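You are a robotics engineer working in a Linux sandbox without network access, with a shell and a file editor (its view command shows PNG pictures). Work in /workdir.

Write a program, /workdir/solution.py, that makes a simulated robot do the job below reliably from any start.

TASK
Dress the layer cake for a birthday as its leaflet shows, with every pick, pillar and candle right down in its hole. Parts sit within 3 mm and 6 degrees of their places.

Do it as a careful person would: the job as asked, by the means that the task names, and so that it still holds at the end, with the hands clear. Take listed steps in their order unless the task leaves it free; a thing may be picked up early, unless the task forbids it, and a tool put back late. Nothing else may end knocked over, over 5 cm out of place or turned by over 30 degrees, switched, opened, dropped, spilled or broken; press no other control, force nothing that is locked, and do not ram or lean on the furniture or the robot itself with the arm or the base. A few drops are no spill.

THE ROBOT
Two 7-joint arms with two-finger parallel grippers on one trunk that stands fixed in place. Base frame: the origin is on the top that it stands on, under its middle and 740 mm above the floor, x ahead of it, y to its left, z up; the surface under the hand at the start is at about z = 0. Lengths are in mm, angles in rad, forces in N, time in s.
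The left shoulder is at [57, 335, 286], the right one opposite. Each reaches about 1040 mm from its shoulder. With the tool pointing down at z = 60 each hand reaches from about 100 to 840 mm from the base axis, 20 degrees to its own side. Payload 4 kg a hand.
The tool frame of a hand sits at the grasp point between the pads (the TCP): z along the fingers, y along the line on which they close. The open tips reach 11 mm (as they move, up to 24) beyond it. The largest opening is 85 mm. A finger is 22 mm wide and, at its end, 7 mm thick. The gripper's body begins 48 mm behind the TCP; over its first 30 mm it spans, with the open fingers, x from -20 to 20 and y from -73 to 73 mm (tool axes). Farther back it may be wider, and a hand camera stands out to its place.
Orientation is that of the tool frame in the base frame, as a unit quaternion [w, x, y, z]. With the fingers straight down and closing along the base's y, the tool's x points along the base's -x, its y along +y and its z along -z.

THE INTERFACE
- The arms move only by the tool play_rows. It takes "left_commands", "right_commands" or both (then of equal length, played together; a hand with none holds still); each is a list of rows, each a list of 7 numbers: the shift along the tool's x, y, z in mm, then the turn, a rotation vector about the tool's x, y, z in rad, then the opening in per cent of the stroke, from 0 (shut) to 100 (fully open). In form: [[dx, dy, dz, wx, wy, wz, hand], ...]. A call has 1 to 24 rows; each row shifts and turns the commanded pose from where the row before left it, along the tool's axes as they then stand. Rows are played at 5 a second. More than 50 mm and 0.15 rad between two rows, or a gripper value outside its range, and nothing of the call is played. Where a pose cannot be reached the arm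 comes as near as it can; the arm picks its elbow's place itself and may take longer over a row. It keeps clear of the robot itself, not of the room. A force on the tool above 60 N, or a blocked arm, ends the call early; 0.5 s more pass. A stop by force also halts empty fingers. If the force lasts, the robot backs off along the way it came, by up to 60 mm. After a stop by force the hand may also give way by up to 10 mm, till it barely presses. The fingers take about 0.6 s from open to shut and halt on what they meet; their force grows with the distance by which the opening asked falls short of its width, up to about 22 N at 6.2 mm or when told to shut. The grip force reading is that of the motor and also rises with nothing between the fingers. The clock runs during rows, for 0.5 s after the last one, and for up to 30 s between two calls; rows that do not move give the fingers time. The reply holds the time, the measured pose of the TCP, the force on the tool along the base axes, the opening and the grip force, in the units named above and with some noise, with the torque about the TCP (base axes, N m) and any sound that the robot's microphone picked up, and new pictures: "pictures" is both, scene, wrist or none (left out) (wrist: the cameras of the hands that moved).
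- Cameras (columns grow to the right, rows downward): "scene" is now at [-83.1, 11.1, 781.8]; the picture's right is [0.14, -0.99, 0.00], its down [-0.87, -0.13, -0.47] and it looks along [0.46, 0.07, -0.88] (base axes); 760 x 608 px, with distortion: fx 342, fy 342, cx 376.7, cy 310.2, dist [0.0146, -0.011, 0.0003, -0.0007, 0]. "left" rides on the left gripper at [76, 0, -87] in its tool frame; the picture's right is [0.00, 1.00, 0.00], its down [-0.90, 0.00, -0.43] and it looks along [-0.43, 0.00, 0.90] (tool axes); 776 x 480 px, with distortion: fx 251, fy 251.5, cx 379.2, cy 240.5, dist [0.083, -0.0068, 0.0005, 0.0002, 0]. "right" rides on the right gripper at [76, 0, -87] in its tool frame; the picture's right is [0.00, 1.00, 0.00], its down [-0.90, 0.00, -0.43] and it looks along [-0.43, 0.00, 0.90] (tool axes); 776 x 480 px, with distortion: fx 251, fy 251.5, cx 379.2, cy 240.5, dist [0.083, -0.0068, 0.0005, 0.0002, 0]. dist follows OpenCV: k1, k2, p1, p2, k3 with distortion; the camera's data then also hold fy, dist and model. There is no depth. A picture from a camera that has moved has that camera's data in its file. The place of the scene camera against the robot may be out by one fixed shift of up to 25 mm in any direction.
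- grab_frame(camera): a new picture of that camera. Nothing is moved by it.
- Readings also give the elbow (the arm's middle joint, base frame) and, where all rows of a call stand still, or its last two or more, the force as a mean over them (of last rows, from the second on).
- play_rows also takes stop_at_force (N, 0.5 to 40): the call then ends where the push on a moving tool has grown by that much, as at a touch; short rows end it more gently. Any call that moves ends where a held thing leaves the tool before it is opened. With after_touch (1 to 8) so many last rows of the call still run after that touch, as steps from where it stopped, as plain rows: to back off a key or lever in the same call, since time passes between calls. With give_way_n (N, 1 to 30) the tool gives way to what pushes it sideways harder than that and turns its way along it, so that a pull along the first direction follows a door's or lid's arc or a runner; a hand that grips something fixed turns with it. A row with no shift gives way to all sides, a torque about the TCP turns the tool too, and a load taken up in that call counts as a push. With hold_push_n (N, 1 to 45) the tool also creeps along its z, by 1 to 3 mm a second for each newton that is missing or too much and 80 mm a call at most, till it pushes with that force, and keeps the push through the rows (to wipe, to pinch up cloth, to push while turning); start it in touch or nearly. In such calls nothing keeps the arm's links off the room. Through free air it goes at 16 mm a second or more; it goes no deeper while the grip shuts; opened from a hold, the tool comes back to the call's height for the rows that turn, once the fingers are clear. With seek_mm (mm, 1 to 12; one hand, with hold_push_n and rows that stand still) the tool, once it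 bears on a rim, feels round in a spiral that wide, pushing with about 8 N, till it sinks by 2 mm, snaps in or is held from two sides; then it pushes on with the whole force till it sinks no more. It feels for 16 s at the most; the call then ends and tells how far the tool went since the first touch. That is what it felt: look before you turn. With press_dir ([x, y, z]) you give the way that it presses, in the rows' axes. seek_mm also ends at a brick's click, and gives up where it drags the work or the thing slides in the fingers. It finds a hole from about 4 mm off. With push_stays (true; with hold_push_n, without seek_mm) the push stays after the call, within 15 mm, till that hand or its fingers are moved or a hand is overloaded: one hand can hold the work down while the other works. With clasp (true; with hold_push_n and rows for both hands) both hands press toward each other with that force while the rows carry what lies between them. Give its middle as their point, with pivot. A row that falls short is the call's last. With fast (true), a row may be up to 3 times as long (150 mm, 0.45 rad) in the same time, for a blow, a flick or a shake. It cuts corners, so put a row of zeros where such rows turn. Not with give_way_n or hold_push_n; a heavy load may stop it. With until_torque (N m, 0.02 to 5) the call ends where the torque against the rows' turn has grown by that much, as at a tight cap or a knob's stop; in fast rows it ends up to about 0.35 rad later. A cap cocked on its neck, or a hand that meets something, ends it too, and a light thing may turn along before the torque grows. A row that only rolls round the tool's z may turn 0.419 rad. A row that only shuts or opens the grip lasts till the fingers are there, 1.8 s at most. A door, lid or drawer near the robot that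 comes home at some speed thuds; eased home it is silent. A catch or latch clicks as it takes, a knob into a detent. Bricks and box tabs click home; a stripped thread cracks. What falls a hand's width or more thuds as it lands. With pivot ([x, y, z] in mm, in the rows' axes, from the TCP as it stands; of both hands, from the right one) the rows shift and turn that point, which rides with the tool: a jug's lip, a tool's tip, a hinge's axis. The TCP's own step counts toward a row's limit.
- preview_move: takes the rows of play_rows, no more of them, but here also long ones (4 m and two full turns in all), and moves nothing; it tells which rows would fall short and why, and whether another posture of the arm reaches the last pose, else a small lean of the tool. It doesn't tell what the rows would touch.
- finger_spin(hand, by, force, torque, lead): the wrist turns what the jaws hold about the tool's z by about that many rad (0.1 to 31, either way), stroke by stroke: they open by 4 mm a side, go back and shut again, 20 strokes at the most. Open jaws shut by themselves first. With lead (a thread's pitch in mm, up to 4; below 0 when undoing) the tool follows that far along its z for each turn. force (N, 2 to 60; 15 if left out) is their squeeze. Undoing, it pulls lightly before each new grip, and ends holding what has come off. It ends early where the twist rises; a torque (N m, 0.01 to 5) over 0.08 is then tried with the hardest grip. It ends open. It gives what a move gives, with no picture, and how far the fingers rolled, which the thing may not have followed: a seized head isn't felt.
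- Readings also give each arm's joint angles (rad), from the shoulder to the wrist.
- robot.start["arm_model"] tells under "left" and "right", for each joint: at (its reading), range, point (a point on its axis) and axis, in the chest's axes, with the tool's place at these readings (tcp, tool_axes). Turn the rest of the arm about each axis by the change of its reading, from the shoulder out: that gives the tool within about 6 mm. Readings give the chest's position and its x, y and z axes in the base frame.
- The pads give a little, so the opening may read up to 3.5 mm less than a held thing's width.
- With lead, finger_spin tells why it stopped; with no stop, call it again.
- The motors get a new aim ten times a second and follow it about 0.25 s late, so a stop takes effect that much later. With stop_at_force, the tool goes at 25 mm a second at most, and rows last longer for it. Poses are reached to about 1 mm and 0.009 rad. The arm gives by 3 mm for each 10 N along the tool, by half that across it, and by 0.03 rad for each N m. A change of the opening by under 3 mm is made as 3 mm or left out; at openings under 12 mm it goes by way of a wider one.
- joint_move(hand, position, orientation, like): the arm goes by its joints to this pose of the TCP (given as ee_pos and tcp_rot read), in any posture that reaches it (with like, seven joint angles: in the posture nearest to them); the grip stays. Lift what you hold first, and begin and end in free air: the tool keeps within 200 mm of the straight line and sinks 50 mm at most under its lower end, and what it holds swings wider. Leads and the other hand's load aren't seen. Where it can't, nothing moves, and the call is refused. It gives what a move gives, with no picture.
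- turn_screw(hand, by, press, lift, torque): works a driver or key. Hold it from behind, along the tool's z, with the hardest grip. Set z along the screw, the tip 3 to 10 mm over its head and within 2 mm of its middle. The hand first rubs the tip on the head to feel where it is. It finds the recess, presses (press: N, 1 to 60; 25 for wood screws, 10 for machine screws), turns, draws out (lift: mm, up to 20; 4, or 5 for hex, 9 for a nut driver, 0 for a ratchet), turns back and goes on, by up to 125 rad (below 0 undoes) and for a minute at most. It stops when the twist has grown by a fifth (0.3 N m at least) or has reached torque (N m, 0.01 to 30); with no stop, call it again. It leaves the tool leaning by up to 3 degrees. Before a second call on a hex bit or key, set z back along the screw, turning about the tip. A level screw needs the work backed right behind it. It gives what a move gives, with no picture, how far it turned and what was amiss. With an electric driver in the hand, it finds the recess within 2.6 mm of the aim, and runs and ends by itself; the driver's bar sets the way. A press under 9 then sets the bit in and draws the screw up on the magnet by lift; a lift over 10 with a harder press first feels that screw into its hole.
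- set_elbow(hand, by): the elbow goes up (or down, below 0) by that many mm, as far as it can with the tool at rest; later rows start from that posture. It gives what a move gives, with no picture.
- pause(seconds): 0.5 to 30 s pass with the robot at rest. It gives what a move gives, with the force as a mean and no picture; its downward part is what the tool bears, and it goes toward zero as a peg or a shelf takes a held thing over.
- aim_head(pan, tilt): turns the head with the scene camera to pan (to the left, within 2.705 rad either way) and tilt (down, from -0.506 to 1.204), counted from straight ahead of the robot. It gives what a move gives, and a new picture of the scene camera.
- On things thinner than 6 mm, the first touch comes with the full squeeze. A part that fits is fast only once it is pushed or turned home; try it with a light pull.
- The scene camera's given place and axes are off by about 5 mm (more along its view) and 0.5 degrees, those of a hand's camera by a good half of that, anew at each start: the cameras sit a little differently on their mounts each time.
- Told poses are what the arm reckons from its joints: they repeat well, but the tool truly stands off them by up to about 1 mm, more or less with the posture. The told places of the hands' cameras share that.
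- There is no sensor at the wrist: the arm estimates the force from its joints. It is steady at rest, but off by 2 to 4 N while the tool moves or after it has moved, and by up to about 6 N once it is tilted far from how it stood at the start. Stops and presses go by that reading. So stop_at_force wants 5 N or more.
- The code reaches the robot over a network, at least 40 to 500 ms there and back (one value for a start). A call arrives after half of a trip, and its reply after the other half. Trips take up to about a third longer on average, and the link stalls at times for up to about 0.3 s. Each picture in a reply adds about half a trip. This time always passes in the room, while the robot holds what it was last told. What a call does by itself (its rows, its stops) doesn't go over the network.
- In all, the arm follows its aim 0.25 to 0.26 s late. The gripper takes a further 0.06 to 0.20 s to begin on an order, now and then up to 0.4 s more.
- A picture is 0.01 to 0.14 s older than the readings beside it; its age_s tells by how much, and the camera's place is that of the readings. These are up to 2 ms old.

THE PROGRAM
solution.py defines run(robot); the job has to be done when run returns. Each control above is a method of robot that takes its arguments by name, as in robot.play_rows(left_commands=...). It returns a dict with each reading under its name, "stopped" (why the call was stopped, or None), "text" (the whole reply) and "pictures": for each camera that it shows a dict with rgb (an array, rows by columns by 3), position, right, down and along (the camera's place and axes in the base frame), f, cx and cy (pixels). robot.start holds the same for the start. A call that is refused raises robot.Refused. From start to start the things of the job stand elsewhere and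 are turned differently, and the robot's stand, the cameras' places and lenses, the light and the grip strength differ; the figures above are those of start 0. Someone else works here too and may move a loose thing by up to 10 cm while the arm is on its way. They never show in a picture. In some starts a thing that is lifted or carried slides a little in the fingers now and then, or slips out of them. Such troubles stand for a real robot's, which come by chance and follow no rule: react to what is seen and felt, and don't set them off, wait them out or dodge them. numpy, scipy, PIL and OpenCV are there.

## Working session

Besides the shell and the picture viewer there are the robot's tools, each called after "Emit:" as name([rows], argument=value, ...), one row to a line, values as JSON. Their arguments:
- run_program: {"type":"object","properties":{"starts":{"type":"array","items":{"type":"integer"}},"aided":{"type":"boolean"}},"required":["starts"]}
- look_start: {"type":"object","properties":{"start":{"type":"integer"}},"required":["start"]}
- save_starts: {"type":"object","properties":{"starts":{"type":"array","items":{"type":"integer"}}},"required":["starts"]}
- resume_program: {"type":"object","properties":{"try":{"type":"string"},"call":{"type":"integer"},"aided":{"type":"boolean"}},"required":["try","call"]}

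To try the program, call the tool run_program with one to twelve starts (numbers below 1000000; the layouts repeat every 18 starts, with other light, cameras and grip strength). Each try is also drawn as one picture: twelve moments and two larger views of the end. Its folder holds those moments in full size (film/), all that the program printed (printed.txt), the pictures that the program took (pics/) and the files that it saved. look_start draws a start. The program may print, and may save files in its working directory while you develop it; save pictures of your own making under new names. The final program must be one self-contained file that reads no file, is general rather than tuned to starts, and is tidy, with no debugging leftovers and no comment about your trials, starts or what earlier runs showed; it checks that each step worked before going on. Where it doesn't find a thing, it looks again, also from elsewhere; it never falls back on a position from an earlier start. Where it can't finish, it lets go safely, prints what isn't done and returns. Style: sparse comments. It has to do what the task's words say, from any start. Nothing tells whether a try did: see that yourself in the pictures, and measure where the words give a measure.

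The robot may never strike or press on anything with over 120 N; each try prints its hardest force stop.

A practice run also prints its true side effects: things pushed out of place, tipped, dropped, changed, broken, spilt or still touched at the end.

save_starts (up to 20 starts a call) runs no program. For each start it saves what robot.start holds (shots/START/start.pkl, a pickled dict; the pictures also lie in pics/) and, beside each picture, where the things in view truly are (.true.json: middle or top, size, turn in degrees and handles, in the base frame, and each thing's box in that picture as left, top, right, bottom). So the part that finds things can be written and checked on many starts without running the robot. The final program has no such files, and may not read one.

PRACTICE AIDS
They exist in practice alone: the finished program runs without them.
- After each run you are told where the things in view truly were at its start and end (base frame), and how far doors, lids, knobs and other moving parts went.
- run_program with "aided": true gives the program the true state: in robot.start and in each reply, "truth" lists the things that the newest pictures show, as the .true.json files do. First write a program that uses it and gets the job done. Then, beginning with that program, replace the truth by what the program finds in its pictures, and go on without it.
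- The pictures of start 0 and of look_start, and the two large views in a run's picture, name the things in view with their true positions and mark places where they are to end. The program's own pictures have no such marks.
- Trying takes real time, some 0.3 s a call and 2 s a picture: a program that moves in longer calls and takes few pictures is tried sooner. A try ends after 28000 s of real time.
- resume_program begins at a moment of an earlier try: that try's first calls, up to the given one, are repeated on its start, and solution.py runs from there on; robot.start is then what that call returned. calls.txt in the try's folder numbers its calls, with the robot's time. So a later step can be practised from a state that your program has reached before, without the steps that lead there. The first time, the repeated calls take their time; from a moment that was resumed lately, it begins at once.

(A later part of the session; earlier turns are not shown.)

View /workdir/runs/013_start90/film.png

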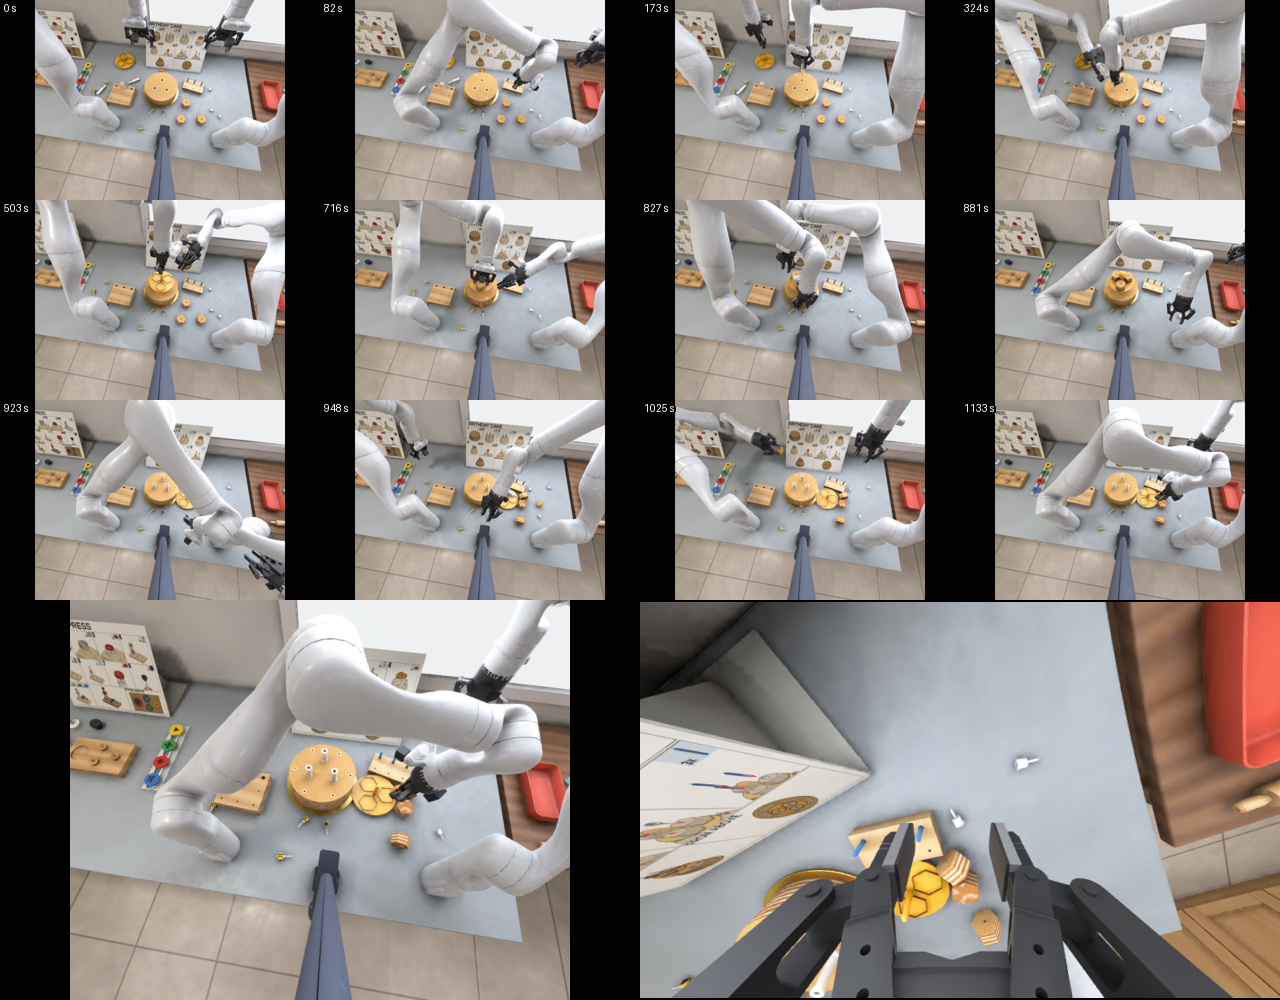

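```bash
cd /workdir; awk '$1>=801 && $1<=1090' runs/013_start90/log.txt | grep -v -E "cand|anew" | cut -c1-170 | head -70; grep -l -i hex runs/00*/printed.txt; grep -h -i -E "hex|grip_force" runs/00*/printed.txt | head -20 | cut -c1-200
```

```text
 801 558 152    felt 10.599999999999984 [1.7 1.8 1.5 1.7 1.8 2.  1.6 1.6 1.2 1.6 1.2 1.2 1.4 2.  1.6 2.1 2.1 1.4 1.6 1.6 1.8 3.3] [-1.1 -0.3  4.7] [ 0.7  0.1 -1.2] None
 806 562 156   refit plate match 0.61 n 316 vote 0.34 shown 0.47 d [ 0.1 -0.1  0. ] [-0.1  0.   0.4]
 806 562 156   refit hive match 0.19 n 116 vote 0.26 shown 1.00 d [0.4 2.4 0. ] [ 0.  -0.   3.3]
 806 562 156   lost hive [335.2  59.3 185.5]
 806 562 156 !!  the hive is not in its place
 806 563 157   cake 0.43 0.43 [ 1.4  0.1 -0.1] 0.3 
 806 563 157   explore [481.  24.   8.] ['hive']
 816 567 159   cake 0.45 0.45 [ 1.4  0.2 -0.1] 0.4 
 816 567 159   explore [175.  57.   8.] ['hive']
 820 570 161   cake 0.31 0.20 [ 0.4 -0.4 -0. ] -0.0 
 820 570 161   explore [328. 228.   8.] ['hive']
 826 573 163   cake 0.35 0.25 [ 0.4 -0.5 -0. ] -0.0 
 826 573 163   explore [139. 462.   8.] ['hive']
 841 578 165   cake 0.41 0.42 [ 1.2  0.1 -0.1] 0.6 
 841 578 165   explore [ 196. -411.    8.] ['hive']
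 851 582 167   cake 0.42 0.42 [ 1.6  0.1 -0.1] 0.5 
 851 582 167   explore [ 367. -243.    8.] ['hive']
 858 585 169   cake 0.43 0.43 [ 1.7  0.2 -0.1] 0.5 
 858 585 169   explore [ 355. -126.    8.] ['hive']
 862 588 171   cake 0.43 0.43 [ 1.7  0.2 -0.1] 0.5 
 862 588 171   explore [ 121. -294.    8.] ['hive']
 880 593 173   cake 0.43 0.43 [ 1.9  0.4 -0. ] 0.5 
 880 593 173   explore [ 61. 255.   8.] ['hive']
 892 597 175   cake 0.43 0.43 [ 2.   0.4 -0. ] 0.4 
 892 597 175   explore [  64. -108.    8.] ['hive']
 903 601 177   cake 0.39 0.18 [ 2.3 -0.7 -0. ] -0.1 
 903 601 177   explore [ 352. -432.    8.] ['hive']
 909 604 179   cake 0.40 0.17 [ 2.4 -0.7 -0. ] -0.1 
 909 604 179   explore [  28. -411.    8.] ['hive']
 922 610 181   cake 0.39 0.20 [ 2.3 -0.8 -0. ] -0.2 
 922 610 181   explore [ 547. -273.    8.] ['hive']
 932 614 183   cake 0.38 0.17 [ 2.1 -0.8 -0. ] -0.2 
 932 614 183   explore [469. 474.   8.] ['hive']
 941 618 185   cake 0.43 0.43 [ 1.6  0.1 -0.1] 0.5 
 941 618 185   explore [55.  6.  8.] ['hive']
 947 621 187   cake 0.36 0.25 [ 1.2 -0.5 -0. ] 0.1 
 947 621 187   explore [ 28. 531.   8.] ['hive']
 965 627 189   cake 0.34 0.26 [ 1.2 -0.5 -0. ] 0.1 
 965 627 189 !!  no hive is to be seen
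 968 629 190   cake 0.35 0.25 [ 1.1 -0.5 -0. ] -0.0 
 968 629 190   explore [ 283. -339.   18.] ['hive']
 972 632 192   cake 0.42 0.42 [ 1.7  0.1 -0.1] 0.6 
 972 632 192   lost holder [ 244.  -296.7    8.4]
 972 632 192 == hive at [ 287.7 -338.    14.9] yaw -57 tilt 105
 978 634 193   refit hive match 0.90 n 65 vote 0.89 shown 1.00 d [-0.2 -0.  -0.6] [-0.9  4.2 -1. ]
 987 635 193   plan right hand over w 32 gap 6.3 [-0.4  0.4 -0.9] [11.6  0.   6.5] [-0.7 -0.   0.7]
 990 637 194   refit hive match 0.91 n 72 vote 0.91 shown 1.00 d [ 0.6 -0.8  1.1] [-0.7 -0.2 -1. ]
 993 639 195   refit hive match 0.93 n 80 vote 0.82 shown 1.00 d [ 0.7 -0.4  0.1] [-0.2 -3.5  0.2]
 998 642 195   closed 31.9 [ 0.8  0.5 -0.8] [-0.8 -0.2  0.6] at [ 288.  -338.7   15. ] yaw -79 tilt 104
1012 648 197   grip hive match 0.81 (0.81) n 138 d [-0.8  1.1  0.4] [-4.8 -1.9  0.8]
1015 650 199   grip hive match 0.81 (0.81) n 146 d [ 0.1 -0.2 -0.2] [-0.2  0.5  0.3]
1018 652 199   taken 31.7 [-0.6  0.5  1.1] [ 1.2 -1.9 -0.4] at [472.3 213.8 220.5] yaw 152 tilt 73
1030 657 200   refit plate match 0.04 n 192 vote -0.39 shown 0.53 d [-0.8 -0.3  0. ] [-0.  0.  1.]
1030 657 200 !!  the plate is not where it was
1037 661 200 STOP play_rows stopped in row 2 (left hand): the force on the tool changed by as much as was asked; the commanded pose now lies on the row's line, as far alo
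1042 665 201   cake 0.44 0.44 [ 1.7  0.2 -0.1] 0.6 
1042 665 201 == hive at [ 280.8 -138.    34.2] yaw -15 tilt 0
1046 667 202   refit hive match 0.66 n 70 vote 0.57 shown 1.00 d [-0.5  0.5  0.3] [-0.   0.   1.4]
1053 670 203   refit hive match 0.32 n 72 vote 0.85 shown 1.00 d [-1.4 -0.6  0. ] [-0.  -0.  -3.7]
1060 672 203   plan left place w 32 gap 15.0 [ 0. -0. -1.] [-0.   0.  28.6] [-0. -0. -1.]
1062 674 204   refit hive match 0.57 n 55 vote 0.13 shown 1.00 d [0.7 0.7 0.1] [-0.   0.  -0.4]
1065 676 205   refit hive match 0.58 n 69 vote 0.91 shown 1.00 d [0.3 0.4 0.2] [-0.  0.  1.]
1070 679 205   closed 31.7 [0.5 1.2 0.6] [-0.5 -0.4  0.9] at [ 279.5 -137.8   36. ] yaw -15 tilt 0
1076 683 206   refit plate match 0.06 n 173 vote -0.37 shown 0.50 d [-0.2 -0.8  0. ] [-0.  -0.   1.2]
1076 683 206 !!  the plate is not where it was
1081 685 206 STOP play_rows stopped in row 6 (left hand): the force on the tool passed its limit at 73 N (the readings are from after the stop); the commanded pose is now
1087 689 206 STOP play_rows stopped in row 6 (left hand): the force on the tool changed by as much as was asked; the commanded pose now lies on the row's line, as far alo
runs/003_start0/printed.txt
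runs/009_start18/printed.txt
left_grip_force: 0.1
right_grip_force: 0.1
left_grip_force: 0.0
right_grip_force: 0.2
{'stopped': None, 'text': 'left hand would fall short: row 1 (row 1: joint 4 at its end (1 is at the shoulder); short by 276.0 mm and 0.0 rad; no clear posture reaches the last pose from here)', 'left
left_grip_force: 0.1
right_grip_force: 0.1
  over believed [ 262.1 -119.5  138.3] truth [('hexagon cake', [262.0, -119.0, 18.0], -102.0, 0)]
  tip believed [ 262.7 -119.    56.3] truth [('hexagon cake', [262.0, -119.0, 18.0], -102.0, 0)]
  in believed [ 262.5 -118.    33.4] truth [('hexagon cake', [262.0, -119.0, 18.0], -102.0, 0)]
  done believed [ 262.3 -118.3   33.3] truth [('hexagon cake', [262.0, -119.0, 18.0], -102.0, 0)]
```

```bash
cd /workdir; wc -l src/*.py; cat src/a_math.py src/b_kin.py src/c_things.py
```

```text
  112 src/a_math.py
  135 src/b_kin.py
  169 src/c_things.py
  437 src/d_view.py
  243 src/e_arm.py
  132 src/f_plan.py
  351 src/g_survey.py
  288 src/h_job.py
 1867 total
"""Dresses the layer cake: bees, pillars, plate, hexagon cakes, hive, holders, candles.

Lengths are in mm and angles in rad. A pose is a 4 x 4 matrix in the base frame.
"""
import collections
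import contextlib
import functools
import itertools

import cv2
import numpy as np
from scipy import ndimage
from scipy.optimize import least_squares
from scipy.spatial.transform import Rotation

X, Y, Z = np.eye(3)
inv = np.linalg.inv
rad = np.radians


class Trouble(Exception):
    """A step did not work; it may be tried again."""


class NoWay(Trouble):
    """A move was not begun, since no safe way was found."""


# ---------------------------------------------------------------- geometry

def norm(v):
    return np.sqrt(np.einsum("...i,...i", v, v))


def unit(v):
    return v / np.maximum(norm(v), 1e-9)[..., None]


def stack(*columns):
    return np.stack(np.broadcast_arrays(*columns), -1).astype(float)


def combos(*axes):
    return [a.ravel() for a in np.meshgrid(*axes, indexing="ij")]


def shift(v):
    v = np.asarray(v, float)
    pose = np.zeros(v.shape[:-1] + (4, 4)) + np.eye(4)
    pose[..., :3, 3] = v
    return pose


def turn(axis, angle):
    i, j = {"x": (1, 2), "y": (2, 0), "z": (0, 1)}[axis]
    pose = np.zeros(np.shape(angle) + (4, 4)) + np.eye(4)
    pose[..., i, i] = pose[..., j, j] = np.cos(angle)
    pose[..., j, i] = np.sin(angle)
    pose[..., i, j] = -pose[..., j, i]
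    return pose


def frame(origin, z, x):
    origin, z, x = np.broadcast_arrays(origin, unit(np.asarray(z, float)), x)
    x = unit(x - z * np.sum(x * z, -1, keepdims=True))
    pose = shift(origin)
    pose[..., :3, :3] = np.stack([x, np.cross(z, x), z], -1)
    return pose


def upright(x, y, z, yaw):
    return shift(stack(x, y, z)) @ turn("z", yaw)


def heading(angle):
    return stack(np.cos(angle), np.sin(angle), 0)


def yaw_of(pose):
    return np.arctan2(pose[..., 1, 0], pose[..., 0, 0])


def wrap(angle, period=2 * np.pi):
    return (angle + period / 2) % period - period / 2


def apply(pose, points):
    return points @ np.swapaxes(pose[..., :3, :3], -1, -2) + pose[..., None, :3, 3]


def twist(step):
    """The pose of a shift and a rotation vector."""
    pose = shift(step[..., :3])
    pose[..., :3, :3] = Rotation.from_rotvec(step[..., 3:]).as_matrix()
    return pose


def untwist(pose):
    return np.concatenate([pose[..., :3, 3], Rotation.from_matrix(pose[..., :3, :3]).as_rotvec()], -1)


def line(start, end, step=40.0):
    """Poses on the straight way from start to end, without start."""
    change = untwist(inv(start) @ end)
    count = int(max(norm(change[:3]) / step, norm(change[3:]) / min(0.13, step / 150))) + 1
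    return start @ twist(change * np.arange(1, count + 1)[:, None] / count)


def polyline(poses, step=40.0):
    return np.concatenate([line(a, b, step) for a, b in zip(poses, poses[1:])])


# ---------------------------------------------------------------- the arms' kinematics and bulk

UPPER_ARM, FOREARM, WRIST = 420.8, 314.4, 309.5
JOINT_LOW = np.array([-3.054, -2.199, -3.054, 0.035, -3.054, -2.042, -3.054])
JOINT_HIGH = np.array([3.054, 2.199, 3.054, 2.531, 3.054, 2.042, 3.054])
SWIVELS = np.linspace(-0.6, 1.6, 12)
STROKE = 85.0


def shoulder(side):
    return np.array([60, 330 * side, 285.7])


def links(q, side):
    """The frame of each joint, then that of the tool."""
    frames = [shift(shoulder(side)) @ turn("z", -side * q[..., 0])]
    for offset, axis, angle in (((0, 11.75 * side, 0), "y", q[..., 1]),
                                ((0, 0, 0), "z", side * q[..., 2]),
                                ((0, -12.75 * side, UPPER_ARM), "y", q[..., 3]),
                                ((0, 0, FOREARM), "z", side * q[..., 4]),
                                ((0, 0, 0), "y", q[..., 5]),
                                ((0, 0, WRIST), "z", side * q[..., 6] + np.pi)):
        step = turn(axis, angle)
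        step[..., :3, 3] = offset
        frames.append(frames[-1] @ step)
    return frames


def pull(q, side, goal):
    """The least change of the joints that takes the tool to a nearby goal, as in the arm's rows."""
    for _ in range(2):
        frames = np.stack(links(q, side), -3)
        tool = frames[..., -1, :, :]
        axes = frames[..., :3, 2] * (side * np.array([-1, 0, 1, 0, 1, 0, 1]))[:, None]
        axes[..., 1::2, :] = frames[..., 1::2, :3, 1]
        arms = (tool[..., None, :3, 3] - frames[..., :3, 3]) / 1000
        jacobian = np.concatenate([np.cross(axes, arms), axes], -1)
        spin = np.cross(tool[..., :3, :3], goal[..., :3, :3], axis=-2).sum(-1) / 2
        error = np.concatenate([(goal[..., :3, 3] - tool[..., :3, 3]) / 1000, spin], -1)
        square = np.swapaxes(jacobian, -1, -2) @ jacobian + 1e-6 * np.eye(6)
        q = q + (jacobian @ np.linalg.solve(square, error[..., None]))[..., 0]
    return q


def track(q, side, poses):
    return np.array(list(itertools.accumulate(poses, lambda at, goal: pull(at, side, goal), initial=q))[1:])


def postures(pose, side):
    """Rough joint angles for a pose of the tool, one set for each swivel of the elbow."""
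    pose = pose[..., None, :, :]
    reach = pose[..., :3, 3] - WRIST * pose[..., :3, 2] - shoulder(side)
    far, out = norm(reach), unit(reach)
    bend = np.arccos(np.clip((far ** 2 - UPPER_ARM ** 2 - FOREARM ** 2) / (2 * UPPER_ARM * FOREARM), -1, 1))
    rise = np.arctan2(FOREARM * np.sin(bend), UPPER_ARM + FOREARM * np.cos(bend))[..., None]
    up = unit(Z - out * out[..., 2:])
    up = up * np.cos(SWIVELS)[:, None] + side * np.cross(up, out) * np.sin(SWIVELS)[:, None]
    elbow = out * np.cos(rise) + up * np.sin(rise)
    pan, lean = np.arctan2(elbow[..., 1], elbow[..., 0]), np.arccos(np.clip(elbow[..., 2], -1, 1))
    upper = turn("z", pan) @ turn("y", lean)
    hinge = (np.cross(up, out)[..., None, :] @ upper[..., :3, :3])[..., 0, :]
    roll = np.arctan2(-hinge[..., 0], hinge[..., 1])
    rest = np.swapaxes(upper @ turn("z", roll) @ turn("y", bend), -1, -2) @ pose @ turn("z", np.pi)
    return stack(-side * pan, lean, side * roll, bend, side * np.arctan2(rest[..., 1, 2], rest[..., 0, 2]),
                 np.arccos(np.clip(rest[..., 2, 2], -1, 1)), side * np.arctan2(rest[..., 2, 1], -rest[..., 2, 0]))


def slack(q):
    return np.minimum(q - JOINT_LOW, JOINT_HIGH - q).min(-1)


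def strain(q, side):
    """How awkward a posture is: joints near their ends, the elbow far from up and outward."""
    frames = links(q, side)
    out = unit(frames[4][..., :3, 3] - shoulder(side))
    elbow, up = frames[3][..., :3, 3] - shoulder(side), unit(Z - out * out[..., 2:])
    swivel = np.arctan2(side * np.sum(elbow * np.cross(up, out), -1), np.sum(elbow * up, -1))
    ends = np.maximum(0.5 - np.minimum(q - JOINT_LOW, JOINT_HIGH - q), 0)
    return (swivel - 0.5) ** 2 + 16 * (ends ** 2).sum(-1) + 50 * (slack(q) < 0.2)


def finger_reach(width):
    return np.sqrt(57.5 ** 2 - (width / 2 - 5.7) ** 2) - 33


def balls_along(start, end, radius, count):
    return np.c_[np.linspace(start, end, count), np.full(count, radius)]


@functools.lru_cache(maxsize=None)
def hand_balls(width):
    """Rows of x, y, z, radius in the tool's frame; the two pads come first."""
    gap, tip = width / 2, finger_reach(width)
    pad = [balls_along((-8, gap + 3.7, tip - back), (8, gap + 3.7, tip - back), 3.7, 4) for back in (3.5, 9, 15, 22, 30)]
    pad += [balls_along((-10, gap + out, tip - 1), (10, gap + out, tip - 1), 1, 5) for out in (1, 6.5)]
    finger = []
    for x in (-1, 1):
        knuckle = np.array([7 * x, gap + 25.5, tip - 51])
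        finger += [balls_along((6.5 * x, gap + 7, tip - 11), (6 * x, gap + 8, tip - 35), 5.5, 5),
                   balls_along((7 * x, gap + 9, tip - 40), knuckle, 7, 4),
                   balls_along(knuckle, (7 * x, 56 + width / 14, -64 - width / 3.5), 7, 6),
                   balls_along((13 * x, gap + 7.5, tip - 44.5), (13 * x, 13.2, -77.5), 7.5, 6)]
    body = [balls_along((0, -28, z), (0, 28, z), 18, 5) for z in (-64, -86)]
    body += [balls_along((0, 0, -118), (0, 0, -135), 41, 2), balls_along((0, 0, -165), (0, 0, -WRIST), 50, 5),
             balls_along((-42, 0, -94), (-42, 0, -110), 22, 2), balls_along((45, 0, -104), (84, 0, -97), 22, 4),
             balls_along((58, -28, -161), (58, 28, -161), 27, 4)]
    return np.concatenate([np.vstack(part) * [1, y, 1, 1] for part in (pad, finger) for y in (-1, 1)] + body)


PAD_BALLS = 60


def place_balls(pose, balls):
    centres = apply(pose, balls[:, :3])
    return np.concatenate([centres, np.broadcast_to(balls[:, 3:], centres.shape[:-1] + (1,))], -1)


def limb_balls(q, side):
    """Balls for the forearm, then for the upper arm."""
    frames = links(q, side)
    return np.concatenate([place_balls(frames[3], balls_along((0, 0, FOREARM), (0, 0, 0), 56, 7)),
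                           place_balls(frames[2], balls_along((0, 0, UPPER_ARM), (0, 0, 0), 64, 8))], -2)


def ball_gap(balls, others):
    """The least distance of each set of balls from one other set."""
    gaps = np.full(balls.shape[:-1], 200.0)
    low, high = (others[:, :3] - others[:, 3:]).min(0), (others[:, :3] + others[:, 3:]).max(0)
    near = norm(balls[..., :3] - np.clip(balls[..., :3], low, high)) - balls[..., 3] < 60
    own = balls[near]
    square = (own[:, :3] ** 2).sum(1)[:, None] + (others[:, :3] ** 2).sum(1) - 2 * own[:, :3] @ others[:, :3].T
    gaps[near] = (np.sqrt(np.maximum(square, 0)) - others[:, 3]).min(1) - own[:, 3]
    return gaps.min(-1)


# ---------------------------------------------------------------- the things

class Solid:
    """A box, or a cylinder about its z, that the hands must keep clear of."""

    def __init__(self, pose, half, is_round=False):
        self.pose, self.half, self.is_round = pose, np.array(half, float), is_round
        rim = (lathe((-half[2], half[0]), (half[2], half[0])) if is_round
               else grid(*[np.linspace(-size, size, int(np.clip(size / 25, 2, 9))) for size in half]))
        self.skin = apply(pose, rim)

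    def distance(self, points, pose):
        pose = pose @ self.pose
        x, y, z = np.abs(pose[:3, :3].T @ (points - pose[:3, 3]).T)
        if self.is_round:
            x, y = np.sqrt(x * x + y * y), -1e3
        x, y, z = x - self.half[0], y - self.half[1], z - self.half[2]
        outside = np.sqrt(np.maximum(x, 0) ** 2 + np.maximum(y, 0) ** 2 + np.maximum(z, 0) ** 2)
        return outside + np.minimum(np.maximum(np.maximum(x, y), z), 0)


def block(low, high, pose=np.eye(4)):
    return Solid(pose @ shift(np.add(low, high) / 2), np.subtract(high, low) / 2)


def rod(low, high, radius, pose=np.eye(4)):
    return Solid(pose @ shift(Z * (low + high) / 2), (radius, radius, (high - low) / 2), True)


def ring(z, radius, sides=24, centre=(0, 0, 0), phase=0.0):
    return heading(phase + np.arange(sides) * 2 * np.pi / sides) * radius + Z * z + centre


def lathe(*profile, sides=24):
    return np.vstack([ring(z, radius, sides) for z, radius in profile])


def corners(low, high):
    return stack(*combos(*zip(low, high)))


def grid(xs, ys, zs):
    return stack(*combos(xs, ys, zs))


class Kind:
    """A sort of thing, in its own frame.

    hulls are the convex pieces of its outline and marks are flat outlines that face up, each with
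    its colour; dots are points with the colour that shows there and the weight of that."""

    def __init__(self, name, solids, hulls=(), marks=(), dots=(), symmetry=0):
        self.name, self.solids, self.hulls, self.marks, self.dots = name, solids, hulls, marks, dots
        self.symmetry = symmetry
        points = np.vstack([solid.skin for solid in solids])
        self.bounds = block(points.min(0), points.max(0))
        self.centre, self.radius = self.bounds.pose[:3, 3], norm(self.bounds.half)
        skin = np.vstack([points for points, _ in hulls]) if hulls else points
        skin = skin[np.unique(np.round(skin / 6), axis=0, return_index=True)[1]]
        self.balls = np.c_[skin, np.ones(len(skin))]


def rack(x, y, z):
    edge = np.vstack([grid((-1, 1), np.linspace(-1, 1, 7), 0), grid(np.linspace(-1, 1, 7), (-1, 1), 0)])
    return Kind("rack", [block((-x, -y, 0), (x, y, z))], [(corners((-x, -y, 0), (x, y, z)), "tan")],
                dots=[(edge * [x - 5, y - 5, 0] + Z * level, "tan", 0.5) for level in (5, z)]
                + [(edge * [x + 12, y + 12, 0] + Z * z, "tan", -0.5)], symmetry=2)


CAKE_TOP, PLATE_TOP, HEX_TOP = 78.0, 13.5, 36.0
BEE_HOLES = ring(CAKE_TOP, 92, 6, phase=np.pi / 6)
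PILLAR_HOLES = ring(CAKE_TOP, 46, 3)
CELLS = ring(PLATE_TOP, 42, 3)
BEE_BODY = shift(39 * Z) @ turn("y", np.pi / 2)
FACE = turn("y", rad(33.6))

CAKE = Kind("cake", [rod(0, CAKE_TOP, 110), rod(0, 4, 125)], [(lathe((4, 110), (CAKE_TOP, 110), sides=72), "tan")],
            [(ring(0, 6.4, centre=c), "white") for c in BEE_HOLES]
            + [(ring(0, 10.4, centre=c), "white") for c in PILLAR_HOLES],
            [(lathe((CAKE_TOP, 20), (CAKE_TOP, 70), (CAKE_TOP, 104), (15, 104)), "tan", 1),
             (ring(CAKE_TOP, 122), "tan", -0.4), (np.vstack([PILLAR_HOLES, BEE_HOLES]), "tan", -0.4)], symmetry=3)
CAKE_SHAPE = Kind("cake", CAKE.solids, CAKE.hulls)
BEE = Kind("bee", [rod(0, 26, 2), rod(26, 32, 4.5), rod(-14, 14, 8, BEE_BODY), block((-5, -8, 45), (5, 8, 50))],
           [(lathe((0, 0.8), (4.5, 2), (26, 2)), "white"), (lathe((26, 4.5), (32, 4.5)), "white"),
            (apply(BEE_BODY, lathe((-14, 4), (-10.7, 6.3), (-5, 7.8), (0, 8), (5, 7.8), (10.7, 6.3), (14, 4))), "bee"),
            (lathe((46, 7.5), (50, 7.5), sides=12), None)],
           dots=[(apply(BEE_BODY, lathe((-9, 4), (0, 5), (9, 4), sides=4)), "bee", 1),
                 (grid(0, 0, np.arange(3, 30, 2.5)), "white", 1)], symmetry=2)
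HOLDER = Kind("holder", [rod(0, 18, 2), rod(18, 33, 8.3)],
              [(lathe((0, 0.8), (4, 2), (18, 2)), "white"), (lathe((18, 6.5), (21, 7.5), (30, 7.5)), "white"),
               (lathe((30, 7.5), (33, 9)), "white")], [(ring(33, 4.4), "dark")],
              [(lathe((20.5, 5), (26, 5), (31, 6), sides=6), "white", 1.2), (grid(0, 0, np.arange(3, 18, 2)), "white", 0.8),
               (grid(0, 0, (-10, -6, 42, 46)), "white", -0.8)])
PILLAR = Kind("pillar", [rod(0, 35, 6), rod(35, 41, 11), rod(41, 81, 8), rod(81, 86, 11)],
              [(lathe((0, 3), (7, 6), (35, 6)), "white"), (lathe((35, 11), (39.5, 11), (42, 8)), "white"),
               (lathe((42, 8), (79, 8)), "white"), (lathe((79, 8), (83, 11), (86, 11)), "white")],
              [(ring(86, 4.7), "dark")],
              [(lathe((4, 1), (14, 3), (25, 3), (37.5, 8), (50, 5.5), (62, 5.5), (74, 5.5), (84, 8), sides=6), "white", 2)])
CANDLE = Kind("candle", [rod(0, 59, 4)], [(lathe((0, 3.5), (1, 4), (48, 4), (54, 1.5)), "blue")],
              dots=[(lathe(*[(z, 2) for z in range(2, 51, 6)], sides=3), "blue", 2)])
HIVE = Kind("hive", [rod(0, 35, 16)],
            [(lathe((0, 16), (10, 16.1), (17.5, 15.3), (24.5, 13), (30, 9.5), (33.6, 5), (35, 1)), "orange")],
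            dots=[(lathe((3, 14), (17, 13.5), (29, 8), sides=8), "orange", 2)])
HEXAGON = Kind("hexagon cake", [block((-14.5, -25, 0), (14.5, 25, HEX_TOP), turn("z", a)) for a in rad([0, 60, 120])],
               [(lathe((0, 28.87), (HEX_TOP, 28.87), sides=6), "tan")], [(ring(HEX_TOP, 2.6), "dark")],
               [(lathe((4, 25), (HEX_TOP, 25), sides=6), "tan", 1), (ring(HEX_TOP, 32, 6, phase=np.pi / 6), "tan", -0.5)],
               symmetry=6)
PLATE = Kind("plate", [rod(0, 18, 77), rod(18, 73, 6)],
             [(lathe((9.5, 77), (PLATE_TOP, 77), sides=60), "orange"), (lathe((PLATE_TOP, 6), (73, 6)), None)],
             [(ring(2.2, 31.2, 6, c), "line") for c in CELLS],
             [(lathe((PLATE_TOP, 72), (PLATE_TOP, 40)), "orange", 1), (ring(PLATE_TOP, 86), "orange", -0.5),
              (np.vstack([ring(2.2, 27, 6, c, np.pi / 6) for c in CELLS]), "line", 1)], symmetry=3)
BIG_RACK, SMALL_RACK = rack(70, 75, 42), rack(40, 70, 28)
WALL = block((225, -3000, 0), (1000, 3000, 2000))
WORK_PLACE = np.array([810, 1140, 0])
NEXT_PLACE = Kind("next work place", [block((0, 1230, 0), (900, 3000, 280))])
LEAFLET = Kind("leaflet", [block((0, -215, 0), (200, 215, 300), FACE), WALL],
               [(apply(FACE, corners((0, -210, 0), (0, 210, 297))), "paper")],
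               dots=[(apply(FACE, grid(0, (-195, -160, -30, 0, 30, 160, 195), (14, 50, 90))), "paper", 1),
                     (grid(-16, np.linspace(-200, 200, 9), 0), "table", 0.6),
                     (apply(FACE, grid(0, (-228, 228), (14, 50, 90))), "table", 0.6)], symmetry=1)
TRUNK = Kind("trunk", [rod(0, 45, 50), block((-92, -30, 40), (77, 30, 122)),
                       block((-32, -18, 0), (32, 18, 550), shift((-17, 0, 115)) @ turn("y", rad(-15)))]
             + [rod(*size, shift((60, 330 * side, 0))) for side in (-1, 1) for size in ((0, 240, 50), (240, 335, 72))])
HEAD = Kind("head", [block((-240, -110, 630), (-20, 110, 870))])


class Thing:
    """level is the height of what a loose thing rests on, and merit tells how sure its pose is."""

    def __init__(self, kind, pose):
        self.kind, self.pose = kind, pose
        self.placed, self.failures = False, 0
        self.level, self.merit = None, 0
        self.views, self.riders = [], []

    @property
    def centre(self):
        return self.pose[:3, :3] @ self.kind.centre + self.pose[:3, 3]

    def move_to(self, pose):
        """Takes the things that are mounted on it along."""
        for rider in self.riders:
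            rider.move_to(pose @ inv(self.pose) @ rider.pose)
        self.pose = pose


def distance(points, things, radii=0.0, far=60.0):
    """How far balls are from the nearest of the things, up to far."""
    flat = points.reshape(-1, 3)
    radii = np.broadcast_to(radii, points.shape[:-1]).ravel()
    gaps, squares = np.full(len(flat), far), np.einsum("ij,ij->i", flat, flat)
    for thing in things:
        centre = thing.centre
        near = np.flatnonzero(squares - flat @ (2 * centre) + centre @ centre < (thing.kind.radius + far + radii) ** 2)
        if len(near):
            gap = np.min([solid.distance(flat[near], thing.pose) for solid in thing.kind.solids], 0)
            gaps[near] = np.minimum(gaps[near], gap - radii[near])
    return gaps.reshape(points.shape[:-1])


def room(balls, things, far=60.0):
    return distance(balls[..., :3], things, balls[..., 3], far).min(-1)


def height(balls):
    return (balls[..., 2] - balls[..., 3]).min(-1)
```

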